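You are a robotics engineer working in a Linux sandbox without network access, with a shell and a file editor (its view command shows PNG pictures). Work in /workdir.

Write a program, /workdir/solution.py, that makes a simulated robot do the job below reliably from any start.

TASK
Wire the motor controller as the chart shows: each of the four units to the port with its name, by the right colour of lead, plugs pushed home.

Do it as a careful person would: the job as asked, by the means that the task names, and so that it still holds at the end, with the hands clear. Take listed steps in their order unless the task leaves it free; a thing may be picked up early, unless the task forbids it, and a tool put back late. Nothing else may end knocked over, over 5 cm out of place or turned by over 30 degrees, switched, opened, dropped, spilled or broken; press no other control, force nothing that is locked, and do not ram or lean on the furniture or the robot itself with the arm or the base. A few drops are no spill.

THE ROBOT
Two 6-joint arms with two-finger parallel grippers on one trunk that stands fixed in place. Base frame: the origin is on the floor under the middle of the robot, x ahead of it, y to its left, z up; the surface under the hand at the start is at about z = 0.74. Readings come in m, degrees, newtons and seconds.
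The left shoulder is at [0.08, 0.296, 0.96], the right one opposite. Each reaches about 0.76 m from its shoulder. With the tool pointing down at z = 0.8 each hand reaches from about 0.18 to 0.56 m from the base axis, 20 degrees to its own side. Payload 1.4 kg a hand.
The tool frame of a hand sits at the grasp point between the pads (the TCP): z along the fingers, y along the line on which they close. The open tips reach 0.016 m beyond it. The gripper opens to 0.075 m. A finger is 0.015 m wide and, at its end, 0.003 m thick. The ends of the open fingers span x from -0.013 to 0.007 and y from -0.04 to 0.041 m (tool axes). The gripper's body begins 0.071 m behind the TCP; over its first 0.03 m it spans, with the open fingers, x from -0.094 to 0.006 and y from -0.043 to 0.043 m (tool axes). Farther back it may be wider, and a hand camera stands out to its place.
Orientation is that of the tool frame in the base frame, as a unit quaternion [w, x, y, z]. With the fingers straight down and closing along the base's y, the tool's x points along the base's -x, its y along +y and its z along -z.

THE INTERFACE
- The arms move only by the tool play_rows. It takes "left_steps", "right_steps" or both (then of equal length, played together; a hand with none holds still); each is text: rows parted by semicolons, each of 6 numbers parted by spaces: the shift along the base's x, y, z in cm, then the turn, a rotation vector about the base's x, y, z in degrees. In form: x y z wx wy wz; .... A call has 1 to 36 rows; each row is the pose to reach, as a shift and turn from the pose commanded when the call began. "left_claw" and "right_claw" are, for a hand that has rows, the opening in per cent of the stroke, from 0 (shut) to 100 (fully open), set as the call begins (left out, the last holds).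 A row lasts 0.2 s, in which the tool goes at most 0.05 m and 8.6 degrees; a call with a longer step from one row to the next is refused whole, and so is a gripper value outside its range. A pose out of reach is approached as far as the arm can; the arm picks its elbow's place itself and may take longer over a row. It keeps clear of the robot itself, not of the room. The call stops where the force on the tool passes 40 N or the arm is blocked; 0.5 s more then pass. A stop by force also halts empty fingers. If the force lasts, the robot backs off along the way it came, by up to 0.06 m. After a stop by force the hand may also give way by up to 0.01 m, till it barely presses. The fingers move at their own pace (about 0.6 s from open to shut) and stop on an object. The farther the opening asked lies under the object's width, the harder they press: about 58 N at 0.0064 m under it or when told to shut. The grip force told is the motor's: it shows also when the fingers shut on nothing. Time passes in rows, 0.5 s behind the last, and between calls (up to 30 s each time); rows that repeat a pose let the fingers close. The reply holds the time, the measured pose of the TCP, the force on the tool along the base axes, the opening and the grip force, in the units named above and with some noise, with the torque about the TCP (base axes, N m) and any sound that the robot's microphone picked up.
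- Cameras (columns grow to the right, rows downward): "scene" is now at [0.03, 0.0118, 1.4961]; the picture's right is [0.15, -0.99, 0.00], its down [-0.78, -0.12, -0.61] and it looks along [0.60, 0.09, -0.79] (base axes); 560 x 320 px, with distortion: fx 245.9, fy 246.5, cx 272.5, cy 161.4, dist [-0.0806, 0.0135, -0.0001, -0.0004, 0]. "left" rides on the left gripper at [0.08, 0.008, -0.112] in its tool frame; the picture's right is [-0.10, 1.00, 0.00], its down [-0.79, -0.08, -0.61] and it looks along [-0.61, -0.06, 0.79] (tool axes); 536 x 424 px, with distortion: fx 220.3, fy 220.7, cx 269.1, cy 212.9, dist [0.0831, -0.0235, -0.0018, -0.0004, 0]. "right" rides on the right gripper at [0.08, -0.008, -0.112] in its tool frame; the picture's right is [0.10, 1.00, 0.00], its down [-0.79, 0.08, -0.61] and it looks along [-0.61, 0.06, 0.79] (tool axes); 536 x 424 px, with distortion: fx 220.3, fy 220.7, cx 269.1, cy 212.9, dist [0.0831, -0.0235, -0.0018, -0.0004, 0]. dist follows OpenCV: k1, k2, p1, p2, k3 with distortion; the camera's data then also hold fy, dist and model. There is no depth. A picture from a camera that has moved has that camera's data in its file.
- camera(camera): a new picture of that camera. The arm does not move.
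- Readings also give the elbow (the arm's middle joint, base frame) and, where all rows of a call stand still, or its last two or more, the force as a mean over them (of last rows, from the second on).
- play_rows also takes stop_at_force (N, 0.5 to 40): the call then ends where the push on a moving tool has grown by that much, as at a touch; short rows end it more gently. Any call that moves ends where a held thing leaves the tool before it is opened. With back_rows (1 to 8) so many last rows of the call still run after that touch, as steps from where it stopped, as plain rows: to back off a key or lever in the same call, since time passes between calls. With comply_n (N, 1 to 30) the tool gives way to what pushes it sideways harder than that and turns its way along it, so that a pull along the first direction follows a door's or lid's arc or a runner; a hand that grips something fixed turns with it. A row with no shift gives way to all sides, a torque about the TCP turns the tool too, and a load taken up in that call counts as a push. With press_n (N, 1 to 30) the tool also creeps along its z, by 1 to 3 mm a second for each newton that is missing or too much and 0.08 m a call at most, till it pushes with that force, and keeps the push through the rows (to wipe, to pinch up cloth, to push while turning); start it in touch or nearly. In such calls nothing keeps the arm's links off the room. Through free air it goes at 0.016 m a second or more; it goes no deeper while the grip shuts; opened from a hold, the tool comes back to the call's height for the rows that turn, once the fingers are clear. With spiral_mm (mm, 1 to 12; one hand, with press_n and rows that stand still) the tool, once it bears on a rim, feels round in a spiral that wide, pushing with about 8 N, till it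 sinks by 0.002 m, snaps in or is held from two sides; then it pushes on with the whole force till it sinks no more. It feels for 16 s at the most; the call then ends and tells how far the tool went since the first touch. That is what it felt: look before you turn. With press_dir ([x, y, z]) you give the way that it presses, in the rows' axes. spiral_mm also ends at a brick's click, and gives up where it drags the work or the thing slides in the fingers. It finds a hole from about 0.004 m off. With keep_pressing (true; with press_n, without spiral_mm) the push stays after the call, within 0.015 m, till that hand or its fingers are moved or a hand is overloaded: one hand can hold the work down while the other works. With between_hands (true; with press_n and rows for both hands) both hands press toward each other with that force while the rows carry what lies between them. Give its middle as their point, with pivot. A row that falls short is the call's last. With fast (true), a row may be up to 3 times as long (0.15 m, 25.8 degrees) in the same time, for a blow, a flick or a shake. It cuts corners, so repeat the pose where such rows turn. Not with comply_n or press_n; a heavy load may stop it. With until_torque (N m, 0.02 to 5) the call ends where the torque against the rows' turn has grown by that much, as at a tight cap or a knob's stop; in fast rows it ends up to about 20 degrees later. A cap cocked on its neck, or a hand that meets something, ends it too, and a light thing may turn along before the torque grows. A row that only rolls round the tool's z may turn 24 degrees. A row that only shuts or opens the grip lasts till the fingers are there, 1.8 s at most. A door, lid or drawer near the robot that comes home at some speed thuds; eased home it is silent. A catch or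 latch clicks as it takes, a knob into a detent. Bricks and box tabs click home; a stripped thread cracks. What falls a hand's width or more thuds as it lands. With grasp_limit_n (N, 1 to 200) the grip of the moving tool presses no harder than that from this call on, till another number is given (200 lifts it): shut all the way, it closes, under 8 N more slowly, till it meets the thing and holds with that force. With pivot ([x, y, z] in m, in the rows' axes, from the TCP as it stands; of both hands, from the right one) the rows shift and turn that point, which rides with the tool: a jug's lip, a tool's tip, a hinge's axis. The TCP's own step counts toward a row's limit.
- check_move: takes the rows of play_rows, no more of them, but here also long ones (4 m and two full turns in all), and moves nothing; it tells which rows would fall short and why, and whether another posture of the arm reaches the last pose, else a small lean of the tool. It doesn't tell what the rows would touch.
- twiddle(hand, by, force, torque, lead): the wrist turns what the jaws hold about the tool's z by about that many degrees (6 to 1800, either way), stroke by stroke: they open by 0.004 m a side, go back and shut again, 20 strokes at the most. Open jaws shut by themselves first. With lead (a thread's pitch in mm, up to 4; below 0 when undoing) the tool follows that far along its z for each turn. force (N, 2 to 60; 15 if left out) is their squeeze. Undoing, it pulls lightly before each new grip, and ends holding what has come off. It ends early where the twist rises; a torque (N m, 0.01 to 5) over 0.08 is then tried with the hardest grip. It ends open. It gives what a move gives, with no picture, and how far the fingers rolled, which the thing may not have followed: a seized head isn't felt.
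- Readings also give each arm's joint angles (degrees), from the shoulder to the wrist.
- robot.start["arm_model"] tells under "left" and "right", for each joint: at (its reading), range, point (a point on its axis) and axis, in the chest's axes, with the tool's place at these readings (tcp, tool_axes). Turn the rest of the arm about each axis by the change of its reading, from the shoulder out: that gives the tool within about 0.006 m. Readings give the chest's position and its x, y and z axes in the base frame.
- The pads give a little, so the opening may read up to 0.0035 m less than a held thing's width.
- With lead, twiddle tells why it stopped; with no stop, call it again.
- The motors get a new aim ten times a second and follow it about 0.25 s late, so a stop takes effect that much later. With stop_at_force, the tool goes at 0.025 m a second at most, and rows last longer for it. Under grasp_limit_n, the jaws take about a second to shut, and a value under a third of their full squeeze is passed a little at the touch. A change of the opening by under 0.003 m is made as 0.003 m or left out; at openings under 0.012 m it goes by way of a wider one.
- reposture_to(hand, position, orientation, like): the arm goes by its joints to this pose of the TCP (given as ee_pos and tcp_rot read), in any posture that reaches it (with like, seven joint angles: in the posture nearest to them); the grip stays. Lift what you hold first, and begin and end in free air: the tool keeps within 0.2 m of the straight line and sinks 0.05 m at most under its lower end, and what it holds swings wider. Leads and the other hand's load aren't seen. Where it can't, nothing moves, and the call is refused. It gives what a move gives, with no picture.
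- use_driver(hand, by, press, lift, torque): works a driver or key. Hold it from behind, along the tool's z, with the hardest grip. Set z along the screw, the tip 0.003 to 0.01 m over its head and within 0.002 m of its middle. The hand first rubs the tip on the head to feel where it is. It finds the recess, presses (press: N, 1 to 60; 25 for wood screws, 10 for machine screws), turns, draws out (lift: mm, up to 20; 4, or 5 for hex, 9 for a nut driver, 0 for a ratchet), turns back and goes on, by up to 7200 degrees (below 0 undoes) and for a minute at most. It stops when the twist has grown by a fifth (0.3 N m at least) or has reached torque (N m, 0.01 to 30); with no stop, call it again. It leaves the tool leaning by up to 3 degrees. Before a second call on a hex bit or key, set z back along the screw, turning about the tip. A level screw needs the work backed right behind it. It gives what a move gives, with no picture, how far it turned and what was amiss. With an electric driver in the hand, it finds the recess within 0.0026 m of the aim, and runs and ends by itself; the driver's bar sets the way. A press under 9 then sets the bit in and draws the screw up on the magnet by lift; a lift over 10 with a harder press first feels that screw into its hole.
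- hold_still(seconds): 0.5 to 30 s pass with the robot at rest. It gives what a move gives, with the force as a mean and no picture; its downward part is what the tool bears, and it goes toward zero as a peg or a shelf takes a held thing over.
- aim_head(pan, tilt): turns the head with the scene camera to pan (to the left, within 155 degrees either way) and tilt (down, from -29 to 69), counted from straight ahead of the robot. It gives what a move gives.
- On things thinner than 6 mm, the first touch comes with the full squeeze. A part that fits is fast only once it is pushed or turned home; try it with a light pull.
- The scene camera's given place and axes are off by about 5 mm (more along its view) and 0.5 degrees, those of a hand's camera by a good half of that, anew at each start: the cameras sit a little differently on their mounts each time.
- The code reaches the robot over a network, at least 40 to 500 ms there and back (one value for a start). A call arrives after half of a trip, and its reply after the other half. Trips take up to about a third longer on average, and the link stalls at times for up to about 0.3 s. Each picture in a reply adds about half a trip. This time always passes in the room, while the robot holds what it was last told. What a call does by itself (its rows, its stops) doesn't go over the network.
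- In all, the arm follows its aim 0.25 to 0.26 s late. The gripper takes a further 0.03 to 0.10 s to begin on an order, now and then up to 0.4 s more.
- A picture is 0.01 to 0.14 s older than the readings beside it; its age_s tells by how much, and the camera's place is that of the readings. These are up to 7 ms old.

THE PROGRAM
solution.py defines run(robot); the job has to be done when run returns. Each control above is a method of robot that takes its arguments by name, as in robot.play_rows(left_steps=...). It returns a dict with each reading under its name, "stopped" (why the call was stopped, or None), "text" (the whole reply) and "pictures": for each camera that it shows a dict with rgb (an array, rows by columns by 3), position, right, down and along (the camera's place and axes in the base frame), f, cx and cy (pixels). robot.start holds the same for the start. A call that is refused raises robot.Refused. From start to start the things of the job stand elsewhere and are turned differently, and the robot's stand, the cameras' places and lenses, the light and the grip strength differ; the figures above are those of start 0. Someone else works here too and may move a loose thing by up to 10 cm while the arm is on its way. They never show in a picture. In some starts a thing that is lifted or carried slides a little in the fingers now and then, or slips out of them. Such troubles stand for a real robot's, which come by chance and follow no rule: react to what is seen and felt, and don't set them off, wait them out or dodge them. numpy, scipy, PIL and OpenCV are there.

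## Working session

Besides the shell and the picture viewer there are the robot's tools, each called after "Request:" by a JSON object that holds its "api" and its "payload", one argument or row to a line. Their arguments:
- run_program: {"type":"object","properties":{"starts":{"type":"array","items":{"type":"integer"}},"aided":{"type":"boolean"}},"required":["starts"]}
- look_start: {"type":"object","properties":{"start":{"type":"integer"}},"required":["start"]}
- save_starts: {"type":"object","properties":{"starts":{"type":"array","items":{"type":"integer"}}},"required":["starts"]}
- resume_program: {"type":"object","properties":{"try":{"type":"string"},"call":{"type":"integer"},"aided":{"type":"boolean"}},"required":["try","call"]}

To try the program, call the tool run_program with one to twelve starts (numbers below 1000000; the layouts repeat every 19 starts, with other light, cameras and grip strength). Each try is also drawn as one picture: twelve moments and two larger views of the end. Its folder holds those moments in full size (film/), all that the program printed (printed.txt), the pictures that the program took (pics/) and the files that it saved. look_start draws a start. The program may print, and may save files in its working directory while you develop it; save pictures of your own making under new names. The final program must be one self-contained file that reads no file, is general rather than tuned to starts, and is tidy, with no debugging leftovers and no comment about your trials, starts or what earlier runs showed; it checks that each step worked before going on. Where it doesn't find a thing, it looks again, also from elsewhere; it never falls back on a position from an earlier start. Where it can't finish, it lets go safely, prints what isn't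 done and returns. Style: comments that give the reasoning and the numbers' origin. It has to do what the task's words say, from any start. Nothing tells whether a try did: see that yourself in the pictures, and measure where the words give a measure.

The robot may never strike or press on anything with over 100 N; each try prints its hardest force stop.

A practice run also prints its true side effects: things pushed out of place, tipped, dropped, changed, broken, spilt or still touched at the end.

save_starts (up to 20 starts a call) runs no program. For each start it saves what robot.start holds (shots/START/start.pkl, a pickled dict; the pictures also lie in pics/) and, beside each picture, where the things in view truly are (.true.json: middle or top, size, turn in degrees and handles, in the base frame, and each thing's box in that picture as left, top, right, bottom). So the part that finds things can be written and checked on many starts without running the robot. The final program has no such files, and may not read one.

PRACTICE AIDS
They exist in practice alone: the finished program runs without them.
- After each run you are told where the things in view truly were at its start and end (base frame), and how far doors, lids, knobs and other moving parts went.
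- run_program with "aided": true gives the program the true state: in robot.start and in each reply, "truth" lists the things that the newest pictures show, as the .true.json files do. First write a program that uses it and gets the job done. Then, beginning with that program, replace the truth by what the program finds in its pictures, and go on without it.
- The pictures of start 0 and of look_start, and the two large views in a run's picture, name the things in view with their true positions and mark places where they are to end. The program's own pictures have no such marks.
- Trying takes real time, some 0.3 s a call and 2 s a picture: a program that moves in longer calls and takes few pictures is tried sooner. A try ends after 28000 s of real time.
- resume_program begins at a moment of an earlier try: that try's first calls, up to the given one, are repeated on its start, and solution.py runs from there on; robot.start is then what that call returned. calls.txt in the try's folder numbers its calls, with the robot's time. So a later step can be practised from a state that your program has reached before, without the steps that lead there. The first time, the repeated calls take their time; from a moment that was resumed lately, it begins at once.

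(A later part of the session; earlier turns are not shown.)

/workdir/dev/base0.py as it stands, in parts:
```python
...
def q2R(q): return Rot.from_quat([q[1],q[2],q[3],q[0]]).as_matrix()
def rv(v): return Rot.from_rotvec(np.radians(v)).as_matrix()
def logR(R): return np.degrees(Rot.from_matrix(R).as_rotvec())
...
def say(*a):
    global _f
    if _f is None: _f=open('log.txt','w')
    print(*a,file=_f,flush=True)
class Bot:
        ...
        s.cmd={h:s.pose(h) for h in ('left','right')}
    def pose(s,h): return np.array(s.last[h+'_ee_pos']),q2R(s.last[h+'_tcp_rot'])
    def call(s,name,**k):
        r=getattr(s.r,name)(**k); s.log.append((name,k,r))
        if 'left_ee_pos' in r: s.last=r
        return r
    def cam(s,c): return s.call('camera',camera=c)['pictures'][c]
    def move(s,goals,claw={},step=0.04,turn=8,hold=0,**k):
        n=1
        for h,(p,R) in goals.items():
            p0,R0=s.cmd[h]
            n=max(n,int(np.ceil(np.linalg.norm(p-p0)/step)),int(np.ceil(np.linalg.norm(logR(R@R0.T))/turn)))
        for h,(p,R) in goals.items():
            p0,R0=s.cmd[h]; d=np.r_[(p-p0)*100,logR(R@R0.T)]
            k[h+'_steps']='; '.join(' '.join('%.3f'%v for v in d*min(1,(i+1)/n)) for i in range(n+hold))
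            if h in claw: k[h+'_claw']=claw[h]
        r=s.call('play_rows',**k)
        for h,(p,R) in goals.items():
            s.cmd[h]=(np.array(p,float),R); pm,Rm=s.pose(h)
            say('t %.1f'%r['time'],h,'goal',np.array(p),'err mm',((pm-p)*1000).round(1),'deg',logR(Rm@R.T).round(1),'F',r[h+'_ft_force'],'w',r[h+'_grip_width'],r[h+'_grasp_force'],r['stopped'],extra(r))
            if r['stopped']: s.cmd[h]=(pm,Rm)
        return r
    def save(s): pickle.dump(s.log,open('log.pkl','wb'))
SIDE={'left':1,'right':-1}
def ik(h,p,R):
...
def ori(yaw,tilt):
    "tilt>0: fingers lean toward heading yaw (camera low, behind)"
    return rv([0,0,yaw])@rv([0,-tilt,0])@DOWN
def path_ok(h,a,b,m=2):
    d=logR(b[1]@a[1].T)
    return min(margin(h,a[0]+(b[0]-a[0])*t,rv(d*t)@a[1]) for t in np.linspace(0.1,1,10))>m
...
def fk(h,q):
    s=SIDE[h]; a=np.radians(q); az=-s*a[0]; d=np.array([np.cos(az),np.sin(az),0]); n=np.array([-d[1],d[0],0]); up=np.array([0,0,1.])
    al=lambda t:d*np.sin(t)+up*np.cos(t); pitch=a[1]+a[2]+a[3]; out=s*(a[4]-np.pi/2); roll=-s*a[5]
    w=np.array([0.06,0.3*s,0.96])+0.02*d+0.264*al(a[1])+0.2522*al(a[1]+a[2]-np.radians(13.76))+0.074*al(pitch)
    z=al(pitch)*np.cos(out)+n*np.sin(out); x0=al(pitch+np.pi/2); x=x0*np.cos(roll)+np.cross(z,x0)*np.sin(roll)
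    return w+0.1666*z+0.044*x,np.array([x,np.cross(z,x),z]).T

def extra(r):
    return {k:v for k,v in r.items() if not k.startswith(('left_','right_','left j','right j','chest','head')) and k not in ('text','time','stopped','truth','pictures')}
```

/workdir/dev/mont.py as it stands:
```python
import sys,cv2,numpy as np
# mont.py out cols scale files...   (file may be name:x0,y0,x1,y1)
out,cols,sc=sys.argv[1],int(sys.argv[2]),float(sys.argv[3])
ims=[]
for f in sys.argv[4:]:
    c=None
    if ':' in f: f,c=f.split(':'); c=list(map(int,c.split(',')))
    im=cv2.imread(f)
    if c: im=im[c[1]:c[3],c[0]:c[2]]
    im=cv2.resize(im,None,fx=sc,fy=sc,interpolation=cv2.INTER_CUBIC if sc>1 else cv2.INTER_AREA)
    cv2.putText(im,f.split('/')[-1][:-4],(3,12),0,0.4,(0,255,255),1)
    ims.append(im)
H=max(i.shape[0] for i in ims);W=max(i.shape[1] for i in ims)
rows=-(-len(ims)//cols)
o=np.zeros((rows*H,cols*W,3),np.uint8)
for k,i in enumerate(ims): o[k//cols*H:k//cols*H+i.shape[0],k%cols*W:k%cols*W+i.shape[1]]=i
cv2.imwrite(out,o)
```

View /workdir/tmp/a.png

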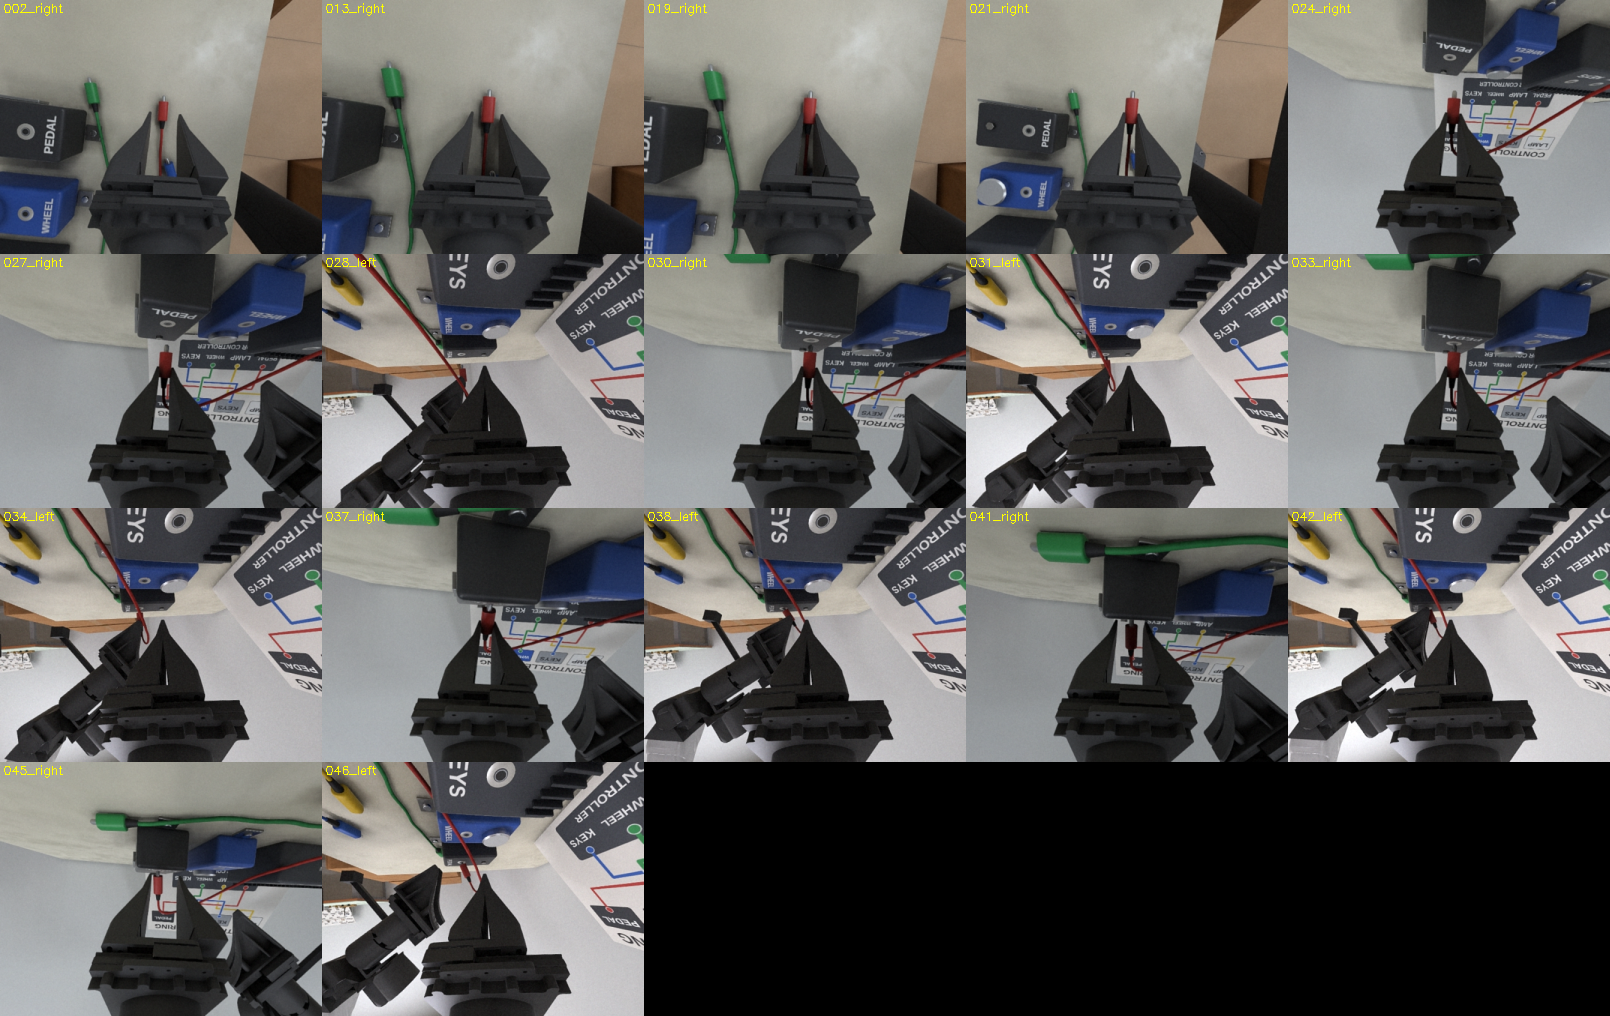

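```bash
cd /workdir; cat >> dev/base0.py <<'E'
def jac(h,q):
    p,R=fk(h,q); J=np.zeros((6,6))
    for i in range(6):
        p1,R1=fk(h,q+np.eye(6)[i]*0.01); J[:,i]=np.r_[p1-p,np.radians(logR(R1@R.T))]/np.radians(0.01)
    return J
E
cat > tmp/t.py <<'E'
import sys; sys.path.insert(0,'dev')
from base0 import *
def go(f,h,show):
    L=pickle.load(open(f,'rb')); r=L[0][2]; p,R=np.array(r[h+'_ee_pos']),q2R(r[h+'_tcp_rot']); X=[];Y=[]
    for n,k,r in L:
        if n!='play_rows' or h+'_steps' not in k: continue
        d=np.array(k[h+'_steps'].split(';')[-1].split(),float); p=p+d[:3]/100; R=rv(d[3:])@R
        q=ik(h,np.array(r[h+'_ee_pos']),q2R(r[h+'_tcp_rot'])); tau=jac(h,q).T@np.r_[r[h+'_ft_force'],r[h+'_moment']]
        if show: print((q-ik(h,p,R)).round(2),tau.round(2),r[h+'_moment'])
        if r['stopped']: break
        X.append(q-ik(h,p,R));Y.append(tau)
    X=np.array(X);Y=np.array(Y)
    print([ (round(np.polyfit(np.radians(X[:,i]),Y[:,i],1)[0]),round(np.corrcoef(X[:,i],Y[:,i])[0,1],2)) for i in range(6)].__str__().replace('np.float64',''),Y.std(0).round(2),X.std(0).round(2))
go('runs/005_start0/log.pkl','right',1)
for s in (0,2,8):
    for h in SIDE: go(f'runs/004_start{s}/log.pkl',h,0)
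E
python3 tmp/t.py
```

```text
[ 0.35 -0.01 -0.27  0.71 -0.3   0.67] [ 0.33 -0.36 -0.95 -0.51 -0.04 -0.08] [0.06, 0.04, -0.06]
[ 0.32 -0.26 -0.37  0.92 -0.31  0.6 ] [-0.19 -0.29  0.48  0.49  0.09  0.11] [0.06, 0.01, -0.04]
[ 0.3  -0.08 -0.19  0.55 -0.31  0.57] [ 0.11 -0.64 -0.46  0.03  0.18 -0.07] [0.02, 0.08, -0.02]
[ 0.31 -0.1  -0.17  0.54 -0.31  0.58] [-0.12  0.09  0.77  0.53 -0.06  0.14] [0.03, 0.02, -0.05]
[ 0.29 -0.11 -0.08  0.46 -0.31  0.57] [-0.16 -0.15  0.8   0.69  0.09  0.13] [0.01, 0.04, -0.04]
[ 0.27 -0.04 -0.1   0.53 -0.27  0.58] [-0.05 -0.18  0.82  0.68 -0.1   0.16] [0.14, 0.06, -0.07]
[ 0.24 -0.42 -0.34  1.41 -0.22  0.21] [ 0.41 -2.5  -0.34  0.85  0.04  0.07] [0.73, 0.22, -0.07]
[ 0.26 -0.68 -0.55  2.13  0.04 -0.09] [ 0.29 -5.36 -2.05  0.85  0.39 -0.03] [1.49, 0.43, -0.19]
[ 0.22 -1.19 -0.34  2.79  0.36 -0.33] [ 1.24 -7.03 -3.07  0.82  0.12 -0.05] [2.01, 0.59, -0.26]
[ 0.11  0.08  0.16 -0.04  0.48 -0.21] [ 0.14  0.45 -0.31 -0.46 -0.16 -0.07] [-0.05, -0.03, 0.03]
[-0.02 -2.83 -0.06  3.48  0.4  -0.15] [ 0.79 -0.48 -1.34 -0.73 -0.22 -0.22] [0.11, 0.1, 0.03]
[(-118, (-0.33)), (367, (0.97)), (192, (0.51)), (21, (0.59)), (-1, (-0.05)), (7, (0.51))] [0.4  2.44 1.23 0.5  0.15 0.09] [0.06 0.37 0.19 0.82 0.29 0.37]
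[(-28, (-0.15)), (-64, (-0.62)), (53, (0.27)), (-43, (-0.34)), (8, (0.26)), (8, (0.42))] [0.31 0.52 1.18 0.82 0.13 0.1 ] [0.09 0.3  0.35 0.37 0.26 0.3 ]
[(96, (0.4)), (-31, (-0.24)), (38, (0.19)), (-43, (-0.35)), (-2, (-0.05)), (5, (0.28))] [0.37 0.52 1.39 1.03 0.14 0.11] [0.09 0.23 0.4  0.48 0.24 0.31]
[(-34, (-0.34)), (-39, (-0.36)), (118, (0.59)), (-117, (-0.7)), (3, (0.24)), (2, (0.14))] [0.32 0.65 1.43 0.96 0.08 0.1 ] [0.18 0.35 0.41 0.32 0.41 0.42]
[(-1, (-0.02)), (-23, (-0.32)), (58, (0.41)), (-61, (-0.57)), (-3, (-0.21)), (1, (0.1))] [0.23 0.44 1.16 0.9  0.1  0.11] [0.29 0.35 0.46 0.48 0.38 0.46]
[(21, (0.25)), (-2, (-0.02)), (6, (0.04)), (-44, (-0.44)), (7, (0.39)), (-2, (-0.11))] [0.28 0.61 1.36 1.03 0.1  0.11] [0.19 0.35 0.6  0.59 0.3  0.3 ]
[(-4, (-0.04)), (-48, (-0.61)), (35, (0.38)), (-64, (-0.59)), (8, (0.37)), (4, (0.29))] [0.33 0.6  1.09 0.84 0.12 0.09] [0.16 0.44 0.67 0.45 0.3  0.37]
```

```bash
cd /workdir; cat dev/base0.py > solution.py; cat >> solution.py <<'E'
def run(robot):
    b=Bot(robot); A=np.array; h='left'
    def rep(tag):
        r=b.last; q=ik(h,*b.pose(h)); tau=jac(h,q).T@np.r_[r[h+'_ft_force'],r[h+'_moment']]
        say('   #',tag,'dq',(q-ik(h,*b.cmd[h])).round(2),'tau',tau.round(2),'F',r[h+'_ft_force'],'d',((b.pose(h)[0]-P)*1000).round(1),logR(b.pose(h)[1]@R.T).round(1),r['stopped'])
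    try:
        R=ori(0,10); P=A([0.40,0.30,0.756])+[0.0,0.13,0]; R=ori(21,10)
        b.move({h:(P+[0,0,0.02],R),'right':(A([0.36,0.0,0.95]),ori(40,20))},claw={h:0,'right':0},hold=2); rep('free')
        for z in (.008,.004,0,-.004,-.008,-.012,-.012,-.012,-.008,-.004,0,.004,.01):
            b.move({h:(P+[0,0,z],R)},hold=2); rep(z)
        R=ori(21,40); P=P-[0,0,0.003]
        b.move({h:(P+[0,0,0.02],R)},hold=2); rep('free')
        b.move({h:(P,R)},hold=2); rep('touch')
        q=ik(h,P,R); J=jac(h,q); K=A([200,200,200,10,10,10.])
        for F in (2,4,6,8,10,13,16,19,22,25,25,15,8,0):
            r=b.move({h:fk(h,q+np.degrees(-J[2]*F/K))},hold=2,step=0.008); rep(F)
            if r['stopped']: say(r['text'])
        b.move({h:(A([0.40,0.1,0.9]),ori(0,55))},claw={h:20})
        b.move({'right':(A([0.40,0.03,0.96]),ori(90,50))}); b.cam('right')
    finally: b.save()
E
```

```text
(no output)
```

Request:
{"api": "run_program", "payload": {
  "starts": [2],
  "aided": true
}}

```text
start 2: the program ran to its end; ended at 61 s after 33 calls; force stops 0; side effects: none; picture: runs/006_start2/film.png
truly, at the start (base frame, m): yellow lead middle [0.408, -0.102, 0.743]; yellow plug middle [0.396, 0.162, 0.747], turned 174.0 degrees; yellow plug middle [0.42, -0.367, 0.747], turned 11.0 degrees; red lead middle [0.314, -0.152, 0.743]; red plug middle [0.296, 0.112, 0.747], turned 176.0 degrees; red plug middle [0.333, -0.416, 0.747], turned 12.0 degrees; blue lead middle [0.354, -0.022, 0.743]; blue plug middle [0.347, 0.242, 0.747], turned 10.0 degrees; blue plug middle [0.363, -0.287, 0.747], turned 174.0 degrees; green lead middle [0.428, 0.007, 0.743]; green plug middle [0.415, 0.272, 0.747], turned 11.0 degrees; green plug middle [0.441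, -0.257, 0.747], turned 11.0 degrees
truly, at the end (base frame, m): yellow lead middle [0.408, -0.102, 0.743]; yellow plug middle [0.396, 0.162, 0.747], turned 174.0 degrees; yellow plug middle [0.42, -0.367, 0.747], turned 11.0 degrees; red lead middle [0.314, -0.152, 0.743]; red plug middle [0.296, 0.112, 0.747], turned 176.0 degrees; red plug middle [0.333, -0.416, 0.747], turned 12.0 degrees; blue lead middle [0.354, -0.022, 0.743]; blue plug middle [0.347, 0.242, 0.747], turned 10.0 degrees; blue plug middle [0.363, -0.287, 0.747], turned 174.0 degrees; green lead middle [0.428, 0.007, 0.743]; green plug middle [0.415, 0.272, 0.747], turned 11.0 degrees; green plug middle [0.441, -0.257, 0.747], turned 11.0 degrees; wiring chart middle [0.783, -0.036, 0.873], turned -94.0 degrees
```

```bash
cd /workdir; D=$(ls -d runs/*_start2 | tail -1); grep '#' $D/log.txt; python3 dev/mont.py tmp/a.png 1 1.8 $(ls $D/pics/*.png | tail -n +4)
```

```text
   # free dq [ 0.07 -0.55  0.85 -0.35  0.16  0.35] tau [-0.24 -0.82 -0.65 -0.14  0.1  -0.01] F [0.4, 0.8, 2.1] d [-2.4 -1.2 20.4] [ 0.1 -0.   0.3] None
   # 0.008 dq [-0.05 -0.71  0.53  0.12  0.13  0.11] tau [-0.32 -0.21  0.    0.12  0.17 -0.  ] F [-0.6, 0.6, 0.9] d [-2.  -0.1 10.5] [ 0.1 -0.   0.2] None
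   # 0.004 dq [-0.07 -0.56  0.57 -0.07  0.12  0.1 ] tau [-0.07 -0.57 -0.19  0.1   0.02  0.05] F [-0.4, -0.1, 1.9] d [-2.   0.   5.5] [ 0.1 -0.   0.2] None
   # 0 dq [-0.04 -0.63  0.58 -0.01  0.13  0.12] tau [-0.11 -0.67 -0.38  0.01  0.06 -0.01] F [0.0, 0.3, 2.0] d [-2.  -0.2  1.9] [ 0.1 -0.   0.2] None
   # -0.004 dq [ 0.02 -0.52  0.53 -0.07  0.14  0.19] tau [-0.34 -0.63 -0.37 -0.02  0.18 -0.03] F [-0.2, 0.9, 1.8] d [-1.6 -0.5 -2.6] [ 0.1 -0.   0.2] None
   # -0.008 dq [ 0.05 -0.88  0.27  0.65  0.15  0.1 ] tau [-0.02 -2.96 -0.13  1.08  0.04 -0.01] F [-4.6, -1.7, 11.2] d [-1.5 -0.5 -3.6] [0.1 0.1 0.1] None
   # -0.012 dq [-0.06 -1.11 -0.27  1.9   0.23  0.08] tau [-0.03 -6.79 -2.19  1.06  0.08  0.04] F [-4.5, -1.8, 22.2] d [-2.2  0.2 -4.4] [0.  0.6 0.2] None
   # -0.012 dq [-0.06 -1.11 -0.27  1.9   0.23  0.08] tau [ 0.13 -7.02 -2.24  1.11  0.    0.01] F [-4.6, -2.2, 23.0] d [-2.2  0.2 -4.4] [0.  0.6 0.2] None
   # -0.012 dq [-0.06 -1.11 -0.27  1.9   0.23  0.08] tau [ 0.12 -6.72 -1.75  1.39  0.    0.  ] F [-5.6, -2.5, 22.8] d [-2.2  0.2 -4.4] [0.  0.6 0.2] None
   # -0.008 dq [ 0.04 -0.63 -0.12  1.15  0.22  0.18] tau [-0.04 -5.1  -2.82 -0.07  0.08 -0.01] F [0.3, 0.2, 14.6] d [-1.7 -0.4 -3.8] [0.  0.4 0.2] None
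   # -0.004 dq [-0.13 -0.25  0.17  0.25  0.16  0.15] tau [ 0.05 -2.96 -2.61 -0.81  0.06 -0.01] F [3.2, 1.1, 6.6] d [-1.7  0.6 -3. ] [0.1 0.2 0.3] None
   # 0 dq [-0.05 -0.02  0.43 -0.48  0.13  0.11] tau [ 0.12  0.29 -0.46 -0.51 -0.05  0.01] F [2.0, 0.4, -2.1] d [-1.2  0.2 -1.3] [ 0.1 -0.   0.2] None
   # 0.004 dq [ 0.11  0.    0.49 -0.68  0.25  0.27] tau [ 0.1  -0.2  -1.27 -0.95 -0.02 -0.03] F [3.6, 1.2, -1.7] d [-0.5 -0.4  2.4] [ 0.3 -0.1  0.2] None
   # 0.01 dq [-0.08 -0.22  0.67 -0.64  0.22  0.18] tau [ 0.17 -0.3  -0.97 -0.67 -0.08  0.02] F [2.6, 0.5, -0.7] d [-1.6  0.5  9.1] [ 0.2 -0.1  0.3] None
   # free dq [-0.13  0.05  0.04  0.2  -0.05 -0.04] tau [ 0.22 -0.33 -1.07 -0.49 -0.09  0.03] F [2.9, 0.4, -0.4] d [-1.4  0.2 19.1] [-0.1  0.3  0.1] None
   # touch dq [-0.08 -0.23  0.38  0.   -0.03  0.02] tau [-0.03 -0.61 -0.46 -0.21  0.01 -0.01] F [0.2, 0.2, 1.8] d [-2.1 -0.4 -0.1] [-0.1  0.1  0.1] None
   # 2 dq [ 0.04 -0.28  0.22 -0.14  0.02  0.03] tau [-0.17  0.43  0.6   0.28  0.06 -0.05] F [-1.2, 0.2, -0.7] d [-6.5 -2.7 -3.4] [-0.5  1.4 -0. ] None
   # 4 dq [ 0.2  -0.4   0.15 -0.15 -0.04 -0.01] tau [-0.18 -0.56 -0.69 -0.34  0.06 -0.02] F [0.8, 0.9, 1.0] d [-11.7  -5.9  -6.8] [-1.1  2.8 -0.2] None
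   # 6 dq [ 0.15 -0.46  0.04 -0.98  0.01  0.14] tau [ 0.06 -1.65 -1.03 -0.56 -0.01  0.03] F [0.0, -0.3, 4.9] d [-14.4  -6.6  -8.7] [-1.4  3.5 -0. ] None
   # 8 dq [-0.08 -0.45 -0.19 -2.32 -0.04  0.14] tau [ 0.29 -3.11 -0.49 -0.41 -0.17  0.08] F [-4.3, -2.6, 12.1] d [-15.   -5.5  -9.6] [-1.5  3.6  0.2] None
   # 10 dq [-0.05 -0.63 -0.2  -3.84 -0.02  0.17] tau [-0.01 -3.87 -1.66 -0.96  0.06 -0.02] F [-2.5, -1.0, 13.1] d [-15.4  -5.8  -9.9] [-1.5  3.6  0.2] None
   # 13 dq [ 0.04 -0.87 -0.5  -5.5  -0.06  0.12] tau [-0.15 -6.27 -1.85 -1.17  0.06 -0.01] F [-6.7, -2.1, 22.9] d [-16.1  -6.7 -10.6] [-1.6  3.9  0. ] None
   # 16 dq [-0.03 -1.12 -0.34 -7.87 -0.04  0.17] tau [ 0.06 -6.88 -2.73 -1.63  0.04 -0.04] F [-5.0, -2.1, 23.8] d [-18.   -7.  -11.6] [-1.7  4.   0.1] None
   # 19 dq [ -0.16  -0.95  -0.31 -10.01  -0.17   0.3 ] tau [ 0.3  -6.51 -2.8  -1.69 -0.1   0.01] F [-3.7, -2.4, 22.0] d [-21.2  -7.9 -14.9] [-2.1  4.5  0.3] None
   # 22 dq [ -0.11  -1.15  -0.58 -11.37  -0.15   0.29] tau [ 0.28 -7.91 -3.82 -2.22 -0.13  0.09] F [-3.2, -2.3, 25.9] d [-23.5  -9.  -16.4] [-2.3  5.2  0.2] None
   # 25 dq [  0.06  -1.45  -0.7  -13.4    0.04   0.27] tau [ 0.06 -9.02 -4.31 -2.57  0.   -0.05] F [-4.3, -1.7, 29.4] d [-24.   -9.7 -16.7] [-2.2  5.4  0.2] None
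   # 25 dq [  0.06  -1.45  -0.7  -13.4    0.04   0.27] tau [ 0.03 -9.04 -4.52 -2.65 -0.01 -0.02] F [-3.7, -1.4, 29.1] d [-24.   -9.7 -16.7] [-2.2  5.4  0.2] None
   # 15 dq [-0.15 -0.96 -0.32 -7.16 -0.19  0.21] tau [ 0.17 -6.36 -1.17 -0.92 -0.07  0.04] F [-8.6, -3.9, 24.6] d [-18.   -6.7 -11.8] [-1.8  4.   0.2] None
   # 8 dq [ 0.04 -0.45 -0.04 -2.62 -0.02  0.15] tau [ 0.04 -2.78  0.56  0.08 -0.04  0.01] F [-7.1, -2.8, 12.8] d [-14.8  -6.1  -9.6] [-1.4  3.5  0.1] None
   # 0 dq [-0.13 -0.27  0.12  0.79 -0.06  0.08] tau [ 0.4   1.06  0.81  0.44 -0.16  0.05] F [0.1, -1.2, -2.8] d [-2.9 -0.5 -0.5] [-0.3  0.6  0.2] None
```

View /workdir/tmp/a.png

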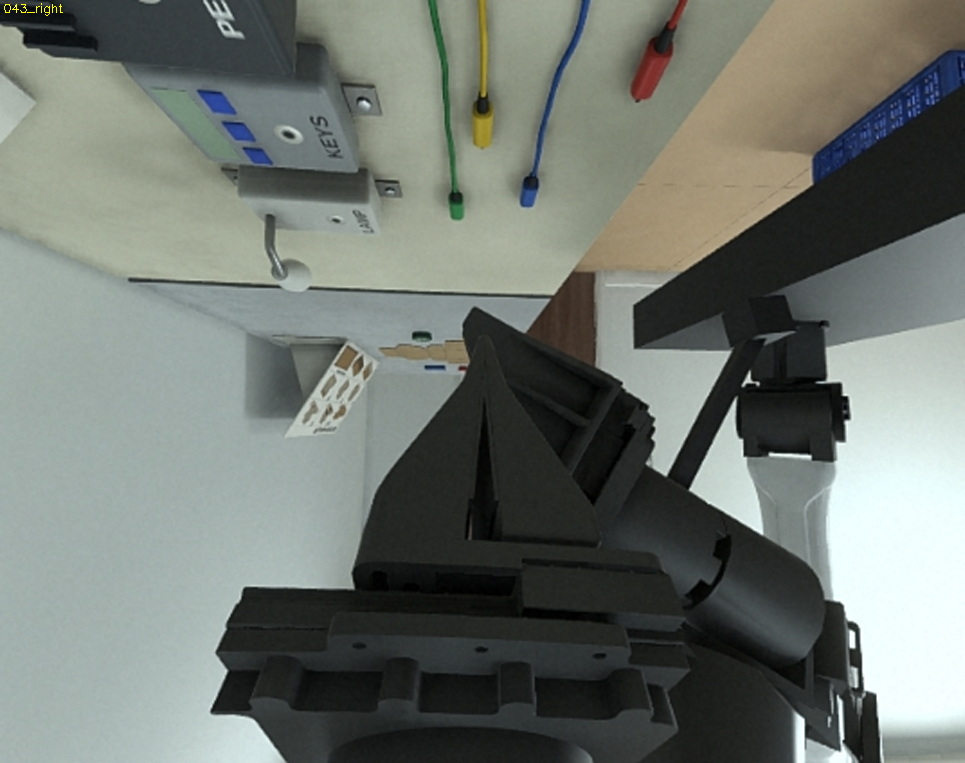

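```bash
cd /workdir; sed -n 26,33p runs/005_start0/calls.txt; cat dev/base0.py > solution.py; cat >> solution.py <<'E'
def run(robot):
    b=Bot(robot); A=np.array; h='right'
    S=A([0.526,-0.2297,0.7882])
    def plug(tag,near=S,cam='right'):
        T=b.call('camera',camera=cam)['truth']; r=b.last
        t=min([t for t in T if t['name']=='red plug'],key=lambda t:np.linalg.norm(A(t['centre'])-near))
        c=min([c for t_ in T if t_['name']=='red lead' for c in t_['corners']] or [[0,0,0]],key=lambda c:np.linalg.norm(A(c)-near))
        say('#',tag,'c',((t['centre']-S)*1000).round(),t['tilt'],'foot',t['foot_top_z'][0],'ax',(A(t['centre'])-c)*1000,'d',((b.pose(h)[0]-P)*1000).round(1),logR(b.pose(h)[1]@R.T).round(1),'F',r[h+'_ft_force'],extra(r))
    try:
        P,R=b.pose(h); K=A([400,400,300,11,11,11.]); plug('start')
        for d,F in [(3,0),(5,0),(6,2),(7,4),(8,6),(8.5,8),(9,10),(9.5,13),(10,16),(10.5,19),(11,22),(11.5,25),(11.5,28),(11.5,12),(11.5,0)]:
            q=ik(h,P-[0,0,d/1000],R)
            b.move({h:fk(h,q+np.degrees(-jac(h,q)[2]*F/K))},hold=1,step=0.008); plug((d,F))
        b.move({h:b.cmd[h]},hold=3,claw={h:40}); plug('open')
        b.move({h:(b.cmd[h][0]+[-0.04,0,0.02],R)},hold=1); plug('back'); b.cam('left')
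    finally: b.save()
E
```

```text
26 32.8 s camera
27 34.2 s play_rows
28 34.4 s camera
29 34.7 s camera
30 39.4 s play_rows
31 39.6 s camera
32 39.9 s camera
33 41.3 s play_rows
```

Request:
{"api": "resume_program", "payload": {
  "try": "005_start0",
  "call": 27,
  "aided": true
}}

```text
start 0: the program ran to its end; ended at 66 s after 36 calls; force stops 0; side effects: none; picture: runs/007_start0/film.png
truly, at the start (base frame, m): yellow lead middle [0.403, 0.141, 0.743]; yellow plug middle [0.409, 0.405, 0.747], turned 171.0 degrees; yellow plug middle [0.397, -0.124, 0.747], turned 7.0 degrees; red lead middle [0.354, -0.012, 0.743]; red plug middle [0.3, 0.245, 0.747], turned 30.0 degrees; red plug middle [0.38, -0.275, 0.747], turned 176.0 degrees; blue lead middle [0.332, 0.069, 0.744]; blue plug middle [0.328, 0.33, 0.747], turned 14.0 degrees; blue plug middle [0.355, -0.186, 0.747], turned -161.0 degrees; green lead middle [0.451, -0.026, 0.743]; green plug middle [0.437, 0.238, 0.747], turned 13.0 degrees; green plug middle [0.483, -0.286, 0.747], turned 96.0 degrees
truly, at the end (base frame, m): yellow lead middle [0.403, 0.141, 0.743]; yellow plug middle [0.397, -0.124, 0.747], turned 6.0 degrees; red lead middle [0.458, -0.048, 0.788]; red plug middle [0.325, 0.166, 0.748], turned 28.0 degrees; red plug middle [0.527, -0.23, 0.805], turned -171.0 degrees; blue lead middle [0.341, 0.068, 0.745]; blue plug middle [0.357, -0.191, 0.747], turned -170.0 degrees; green lead middle [0.451, -0.026, 0.743]; green plug middle [0.483, -0.286, 0.747], turned 96.0 degrees; wiring chart middle [0.759, -0.009, 0.873], turned -76.0 degrees
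```

```bash
cd /workdir; D=$(ls -d runs/* | tail -1); grep '#' $D/log.txt; python3 dev/mont.py tmp/a.png 7 1.6 $(for f in $(ls $D/pics/*right.png | tail -n 18); do echo $f:200,100,330,240; done)
```

```text
# start c [ 0. -0. 28.] 1 foot 0.791 ax [  0.   1. -23.] d [0. 0. 0.] [0. 0. 0.] F [1.0, -0.7, 1.9] {'arm_model': {'left': {'at': [12.54, 8.27, 0.0, 95.68, 75.91, 90.43, 12.17], 'range': [[-148.0, 173.0], [-88.0, 118.0], [0.0, 0.0], [2.0, 175.0], [-88.0, 88.0], [2.0, 178.0], [-118.0, 118.0]], 'point': [[0.06, 0.3, -0.0409], [0.0795, 0.2956, 0.0], [0.0795, 0.2956, 0.0], [0.1166, 0.2874, 0.2613], [0.3628, 0.2326, 0.2604], [0.4015, 0.224, 0.1865], [0.3631, 0.2329, 0.1511]], 'axis': [[0.0, 0.0, -1.0], [0.2171, 0.9762, 0.0], [0.0, 0.0, 0.0], [0.2171, 0.9762, 0.0], [0.2171, 0.9762, 0.0], [0.9762, -0.2171, 0.0024], [-0.0039, -0.0067, 1.0]], 'slides': [False, False, False, False, False, False, False], 'tcp': [0.3196, 0.234, 0.0199], 'tool_axes': [[-1.0, 0.0065, -0.0039], [0.0064, 1.0, 0.0068], [0.0039, 0.0067, -1.0]]}, 'right': {'at': [45.17, 19.24, 0.0, 81.91, 78.65, 90.29, 44.99], 'range': [[-148.0, 173.0], [-88.0, 118.0], [0.0, 0.0], [2.0, 175.0], [-88.0, 88.0], [2.0, 178.0], [-118.0, 118.0]], 'point': [[0.06, -0.3, -0.0409], [0.0741, -0.2858, 0.0], [0.0741, -0.2858, 0.0], [0.1354, -0.2241, 0.2493], [0.3131, -0.0454, 0.2608], [0.3411, -0.0172, 0.1869], [0.3135, -0.0453, 0.1515]], 'axis': [[0.0, 0.0, 1.0], [-0.7092, 0.705, 0.0], [0.0, 0.0, 0.0], [-0.7092, 0.705, 0.0], [-0.7092, 0.705, 0.0], [-0.705, -0.7092, -0.0036], [0.0061, -0.001, -1.0]], 'slides': [False, False, False, False, False, False, False], 'tcp': [0.2703, -0.0455, 0.0202], 'tool_axes': [[-1.0, -0.0031, -0.0061], [-0.0031, 1.0, -0.001], [0.0061, -0.001, -1.0]]}}}
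# (3, 0) c [ 1. -0. 25.] 1 foot 0.788 ax [  0.   0. -23.] d [ 1.3  0.1 -2.8] [ 0.  -0.3 -0. ] F [-3.3, -1.2, 3.4] {}
# (5, 0) c [ 1. -0. 25.] 1 foot 0.788 ax [  0.   1. -23.] d [ 1.2  0.  -3.3] [ 0.  -0.3  0. ] F [-1.8, -0.8, 7.1] {}
# (6, 2) c [ 2. -0. 25.] 2 foot 0.788 ax [ -1.   1. -23.] d [ 1.9 -0.1 -4.2] [-0.1 -0.4 -0.3] F [-6.7, -1.6, 9.1] {}
# (7, 4) c [ 2. -0. 25.] 2 foot 0.788 ax [ -1.   1. -23.] d [ 1.5 -0.3 -4.8] [-0.2 -0.5 -0.4] F [-4.9, -1.3, 11.9] {}
# (8, 6) c [ 3. -0. 25.] 3 foot 0.788 ax [ -1.   0. -23.] d [ 1.8  0.2 -5.5] [-0.2 -0.5 -0.4] F [-7.6, -1.4, 12.7] {}
# (8.5, 8) c [ 2. -1. 22.] 3 foot 0.785 ax [ -1.   0. -23.] d [ 0.5 -2.  -8.4] [-0.1 -0.5 -0.6] F [2.4, 0.1, 5.9] {}
# (9, 10) c [ 2. -1. 22.] 3 foot 0.784 ax [ -1.   0. -22.] d [ -0.5  -1.7 -10.6] [-0.3  0.2 -0.5] F [0.6, 0.9, 8.9] {}
# (9.5, 13) c [ 2. -1. 21.] 3 foot 0.784 ax [ -1.   0. -23.] d [ -1.6  -1.9 -11.2] [-0.3  0.2 -0.5] F [4.7, -0.1, 10.3] {}
# (10, 16) c [ 0. -1. 18.] 2 foot 0.78 ax [  1.   1. -22.] d [ -6.3  -2.1 -16.9] [-0.5  1.8 -0.6] F [5.6, 0.5, 8.9] {'heard': 'snap'}
# (10.5, 19) c [ 0. -1. 18.] 3 foot 0.78 ax [  1.   1. -22.] d [ -7.2  -3.2 -18.4] [-0.5  1.9 -0.6] F [5.3, 0.7, 15.0] {}
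# (11, 22) c [ 0. -1. 18.] 2 foot 0.78 ax [  1.   0. -22.] d [ -7.8  -3.3 -20. ] [-0.6  2.3 -0.6] F [4.4, -0.3, 18.3] {}
# (11.5, 25) c [ 0. -1. 18.] 3 foot 0.78 ax [  1.   0. -22.] d [ -9.2  -2.6 -21.3] [-0.6  2.5 -0.5] F [5.8, 1.1, 16.5] {}
# (11.5, 28) c [ 1. -1. 18.] 2 foot 0.781 ax [  1.   0. -22.] d [  0.3  -1.9 -11.7] [-0.2 -0.8 -0.7] F [-4.9, -1.8, 6.4] {'stops so far': 1, 'stopped in row 3 (right hand)': 'the arm was blocked; the commanded pose is now the measured one'}
# (11.5, 12) c [ 1. -0. 17.] 1 foot 0.78 ax [  0.   1. -23.] d [ -3.4  -1.8 -17.9] [-0.9  1.7 -0.4] F [-5.8, -1.6, 22.3] {'stops so far': 1}
# (11.5, 0) c [ 1. -0. 17.] 1 foot 0.78 ax [  0.   1. -23.] d [  0.7  -2.4 -11.3] [-0.6  0.2 -0.2] F [-3.0, -0.9, 2.2] {'stops so far': 1}
# open c [ 1. -0. 17.] 1 foot 0.78 ax [  0.   1. -23.] d [ -9.   -2.9 -20.8] [-0.7  3.2 -0.1] F [-1.2, 0.3, -0.1] {'stops so far': 1}
# back c [ 1. -0. 17.] 1 foot 0.78 ax [  0.   1. -23.] d [-48.8  -3.   -0.8] [-0.4  3.3  0.3] F [2.8, 0.6, -3.2] {'stops so far': 1}
```

View /workdir/tmp/a.png

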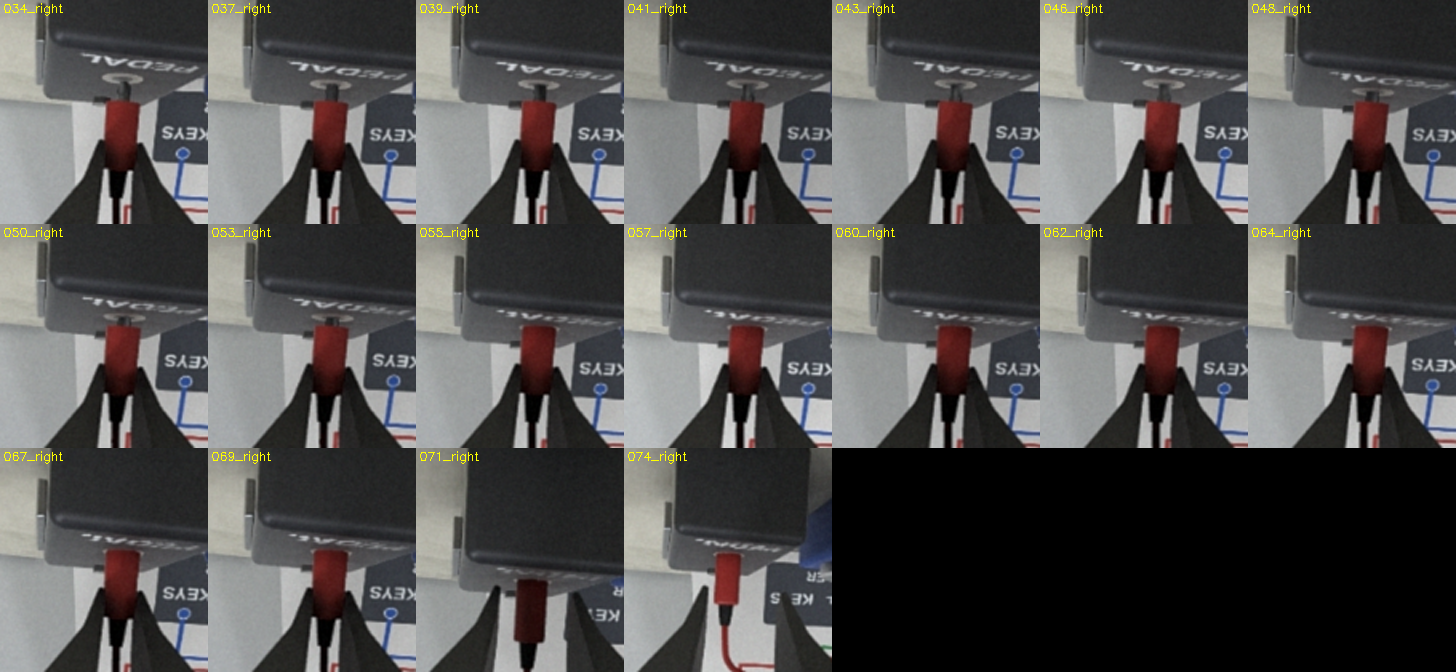

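```bash
cd /workdir
sed -i "s/'text','time','stopped','truth','pictures')/'text','time','stopped','truth','pictures','arm_model')/" dev/base0.py
cat dev/base0.py > solution.py; cat >> solution.py <<'E'
def run(robot):
    b=Bot(robot); A=np.array; rng=np.random.default_rng(1)
    park={h:(A([.25,.52*s,1.0]),ori(40*s,10)) for h,s in SIDE.items()}
    try:
        b.move(park,claw={'left':0,'right':0}); b.call('aim_head',pan=0,tilt=56); b.cam('scene')
        for h,s in SIDE.items():
            def go(x,y,z,yaw,tilt):
                g=(A([x,y*s,z]),ori(yaw*s,tilt))
                if not path_ok(h,b.cmd[h],g,5): return 0
                b.move({h:g},hold=1); b.cam(h); return 1
            go(.53,.25,.93,-5,18); go(.53,.08,.93,-22,22)
            for kind,n in (('top',6),('pick',8),('top',1),('ins',8)):
                k=0
                for _ in range(200):
                    if k>=n: break
                    u=rng.uniform; y=u(0.0,.3); az=np.degrees(np.arctan2(y-.3,.47))
                    if kind=='top': k+=go(u(.44,.54),y,u(.9,.95),az+u(-40,40),u(0,35))
                    if kind=='pick': k+=go(u(.36,.45),u(.1,.35),u(.86,.92),u(-110,-70),u(-35,-28))
                    if kind=='ins': k+=go(u(.48,.52),y,u(.86,.92),az+u(-8,8),u(52,60))
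            b.move({h:(b.cmd[h][0]+[-.05,0,.08],b.cmd[h][1])}); b.move({h:park[h]})
    finally: b.save()
E
```

```text
(no output)
```

Request:
{"api": "run_program", "payload": {
  "starts": [0,2,3,8,26],
  "aided": true
}}

```text
start 0: the program ran to its end; ended at 130 s after 107 calls; force stops 0; side effects: none; picture: runs/008_start0/film.png
truly, at the start (base frame, m): yellow lead middle [0.403, 0.141, 0.743]; yellow plug middle [0.409, 0.405, 0.747], turned 171.0 degrees; yellow plug middle [0.397, -0.124, 0.747], turned 7.0 degrees; red lead middle [0.354, -0.012, 0.743]; red plug middle [0.3, 0.245, 0.747], turned 30.0 degrees; red plug middle [0.38, -0.275, 0.747], turned 176.0 degrees; blue lead middle [0.332, 0.069, 0.744]; blue plug middle [0.328, 0.33, 0.747], turned 14.0 degrees; blue plug middle [0.355, -0.186, 0.747], turned -161.0 degrees; green lead middle [0.451, -0.026, 0.743]; green plug middle [0.437, 0.238, 0.747], turned 13.0 degrees; green plug middle [0.483, -0.286, 0.747], turned 96.0 degrees
truly, at the end (base frame, m): yellow lead middle [0.403, 0.141, 0.743]; yellow plug middle [0.409, 0.405, 0.747], turned 171.0 degrees; yellow plug middle [0.397, -0.124, 0.747], turned 7.0 degrees; red lead middle [0.354, -0.012, 0.743]; red plug middle [0.3, 0.245, 0.747], turned 30.0 degrees; red plug middle [0.38, -0.275, 0.747], turned 176.0 degrees; blue lead middle [0.332, 0.069, 0.744]; blue plug middle [0.328, 0.33, 0.747], turned 14.0 degrees; blue plug middle [0.355, -0.186, 0.747], turned -161.0 degrees; green lead middle [0.451, -0.026, 0.743]; green plug middle [0.437, 0.238, 0.747], turned 13.0 degrees; green plug middle [0.483, -0.286, 0.747], turned 96.0 degrees

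start 2: the program ran to its end; ended at 162 s after 107 calls; force stops 0; side effects: none; picture: runs/008_start2/film.png
truly, at the start (base frame, m): yellow lead middle [0.408, -0.102, 0.743]; yellow plug middle [0.396, 0.162, 0.747], turned 174.0 degrees; yellow plug middle [0.42, -0.367, 0.747], turned 11.0 degrees; red lead middle [0.314, -0.152, 0.743]; red plug middle [0.296, 0.112, 0.747], turned 176.0 degrees; red plug middle [0.333, -0.416, 0.747], turned 12.0 degrees; blue lead middle [0.354, -0.022, 0.743]; blue plug middle [0.347, 0.242, 0.747], turned 10.0 degrees; blue plug middle [0.363, -0.287, 0.747], turned 174.0 degrees; green lead middle [0.428, 0.007, 0.743]; green plug middle [0.415, 0.272, 0.747], turned 11.0 degrees; green plug middle [0.441, -0.257, 0.747], turned 11.0 degrees
truly, at the end (base frame, m): yellow lead middle [0.408, -0.102, 0.743]; yellow plug middle [0.396, 0.162, 0.747], turned 174.0 degrees; yellow plug middle [0.42, -0.367, 0.747], turned 11.0 degrees; red lead middle [0.314, -0.152, 0.743]; red plug middle [0.296, 0.112, 0.747], turned 176.0 degrees; red plug middle [0.333, -0.416, 0.747], turned 12.0 degrees; blue lead middle [0.354, -0.022, 0.743]; blue plug middle [0.347, 0.242, 0.747], turned 10.0 degrees; blue plug middle [0.363, -0.287, 0.747], turned 174.0 degrees; green lead middle [0.428, 0.007, 0.743]; green plug middle [0.415, 0.272, 0.747], turned 11.0 degrees; green plug middle [0.441, -0.257, 0.747], turned 11.0 degrees

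start 3: the program ran to its end; ended at 115 s after 107 calls; force stops 0; side effects: none; picture: runs/008_start3/film.png
truly, at the start (base frame, m): yellow lead middle [0.389, -0.062, 0.744]; yellow plug middle [0.465, 0.188, 0.75], turned -13.0 degrees; yellow plug middle [0.364, -0.324, 0.747], turned 169.0 degrees; red lead middle [0.308, 0.052, 0.743]; red plug middle [0.315, 0.317, 0.747], turned 170.0 degrees; red plug middle [0.302, -0.212, 0.747], turned 7.0 degrees; blue lead middle [0.397, -0.048, 0.744]; blue plug middle [0.358, 0.212, 0.747], turned 173.0 degrees; blue plug middle [0.428, -0.309, 0.747], turned 13.0 degrees; green lead middle [0.419, 0.098, 0.743]; green plug middle [0.406, 0.362, 0.747], turned 11.0 degrees; green plug middle [0.431, -0.167, 0.747], turned 11.0 degrees
truly, at the end (base frame, m): yellow lead middle [0.389, -0.062, 0.744]; yellow plug middle [0.465, 0.188, 0.75], turned -13.0 degrees; yellow plug middle [0.364, -0.324, 0.747], turned 169.0 degrees; red lead middle [0.308, 0.052, 0.743]; red plug middle [0.315, 0.317, 0.747], turned 170.0 degrees; red plug middle [0.302, -0.212, 0.747], turned 7.0 degrees; blue lead middle [0.397, -0.048, 0.744]; blue plug middle [0.358, 0.212, 0.747], turned 173.0 degrees; blue plug middle [0.428, -0.309, 0.747], turned 13.0 degrees; green lead middle [0.419, 0.098, 0.743]; green plug middle [0.406, 0.362, 0.747], turned 11.0 degrees; green plug middle [0.431, -0.167, 0.747], turned 11.0 degrees

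start 8: the program ran to its end; ended at 120 s after 107 calls; force stops 0; side effects: none; picture: runs/008_start8/film.png
truly, at the start (base frame, m): yellow lead middle [0.399, -0.007, 0.743]; yellow plug middle [0.398, 0.258, 0.747], turned 172.0 degrees; yellow plug middle [0.4, -0.272, 0.747], turned 8.0 degrees; red lead middle [0.307, -0.066, 0.743]; red plug middle [0.283, 0.197, 0.747], turned 177.0 degrees; red plug middle [0.334, -0.33, 0.747], turned 14.0 degrees; blue lead middle [0.34, 0.112, 0.743]; blue plug middle [0.319, 0.376, 0.747], turned 13.0 degrees; blue plug middle [0.363, -0.151, 0.747], turned 177.0 degrees; green lead middle [0.428, 0.089, 0.743]; green plug middle [0.424, 0.353, 0.747], turned 9.0 degrees; green plug middle [0.432, -0.176, 0.747], turned 9.0 degrees
truly, at the end (base frame, m): yellow lead middle [0.399, -0.007, 0.743]; yellow plug middle [0.398, 0.258, 0.747], turned 172.0 degrees; yellow plug middle [0.4, -0.272, 0.747], turned 8.0 degrees; red lead middle [0.307, -0.066, 0.743]; red plug middle [0.283, 0.197, 0.747], turned 177.0 degrees; red plug middle [0.334, -0.33, 0.747], turned 14.0 degrees; blue lead middle [0.34, 0.112, 0.743]; blue plug middle [0.319, 0.376, 0.747], turned 13.0 degrees; blue plug middle [0.363, -0.151, 0.747], turned 177.0 degrees; green lead middle [0.428, 0.089, 0.743]; green plug middle [0.424, 0.353, 0.747], turned 9.0 degrees; green plug middle [0.432, -0.176, 0.747], turned 9.0 degrees

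start 26: the program ran to its end; ended at 165 s after 107 calls; force stops 0; side effects: none; picture: runs/008_start26/film.png
truly, at the start (base frame, m): yellow lead middle [0.396, -0.068, 0.744]; yellow plug middle [0.447, 0.19, 0.747], turned -15.0 degrees; yellow plug middle [0.376, -0.331, 0.747], turned 170.0 degrees; red lead middle [0.287, 0.035, 0.743]; red plug middle [0.29, 0.299, 0.747], turned 36.0 degrees; red plug middle [0.286, -0.23, 0.747], turned 168.0 degrees; blue lead middle [0.388, 0.097, 0.744]; blue plug middle [0.398, 0.354, 0.747], turned -177.0 degrees; blue plug middle [0.269, -0.121, 0.747], turned -51.0 degrees; green lead middle [0.426, -0.009, 0.743]; green plug middle [0.423, 0.255, 0.747], turned 9.0 degrees; green plug middle [0.429, -0.274, 0.747], turned 9.0 degrees
truly, at the end (base frame, m): yellow lead middle [0.396, -0.068, 0.744]; yellow plug middle [0.447, 0.19, 0.747], turned -15.0 degrees; yellow plug middle [0.376, -0.331, 0.747], turned 170.0 degrees; red lead middle [0.287, 0.035, 0.743]; red plug middle [0.29, 0.299, 0.747], turned 36.0 degrees; red plug middle [0.286, -0.23, 0.747], turned 168.0 degrees; blue lead middle [0.388, 0.097, 0.744]; blue plug middle [0.398, 0.354, 0.747], turned -177.0 degrees; blue plug middle [0.269, -0.121, 0.747], turned -51.0 degrees; green lead middle [0.426, -0.009, 0.743]; green plug middle [0.423, 0.255, 0.747], turned 9.0 degrees; green plug middle [0.429, -0.274, 0.747], turned 9.0 degrees
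```

```bash
cd /workdir; grep -v "None {}" runs/008*/log.txt | head; python3 dev/mont.py tmp/a.png 3 1 $(for s in 0 3; do ls runs/008_start$s/pics/*scene.png | tail -1;  ls runs/008_start$s/pics/*left.png | sed -n 2p; ls runs/008_start$s/pics/*right.png | sed -n 3p; done)
```

```text
(no output)
```

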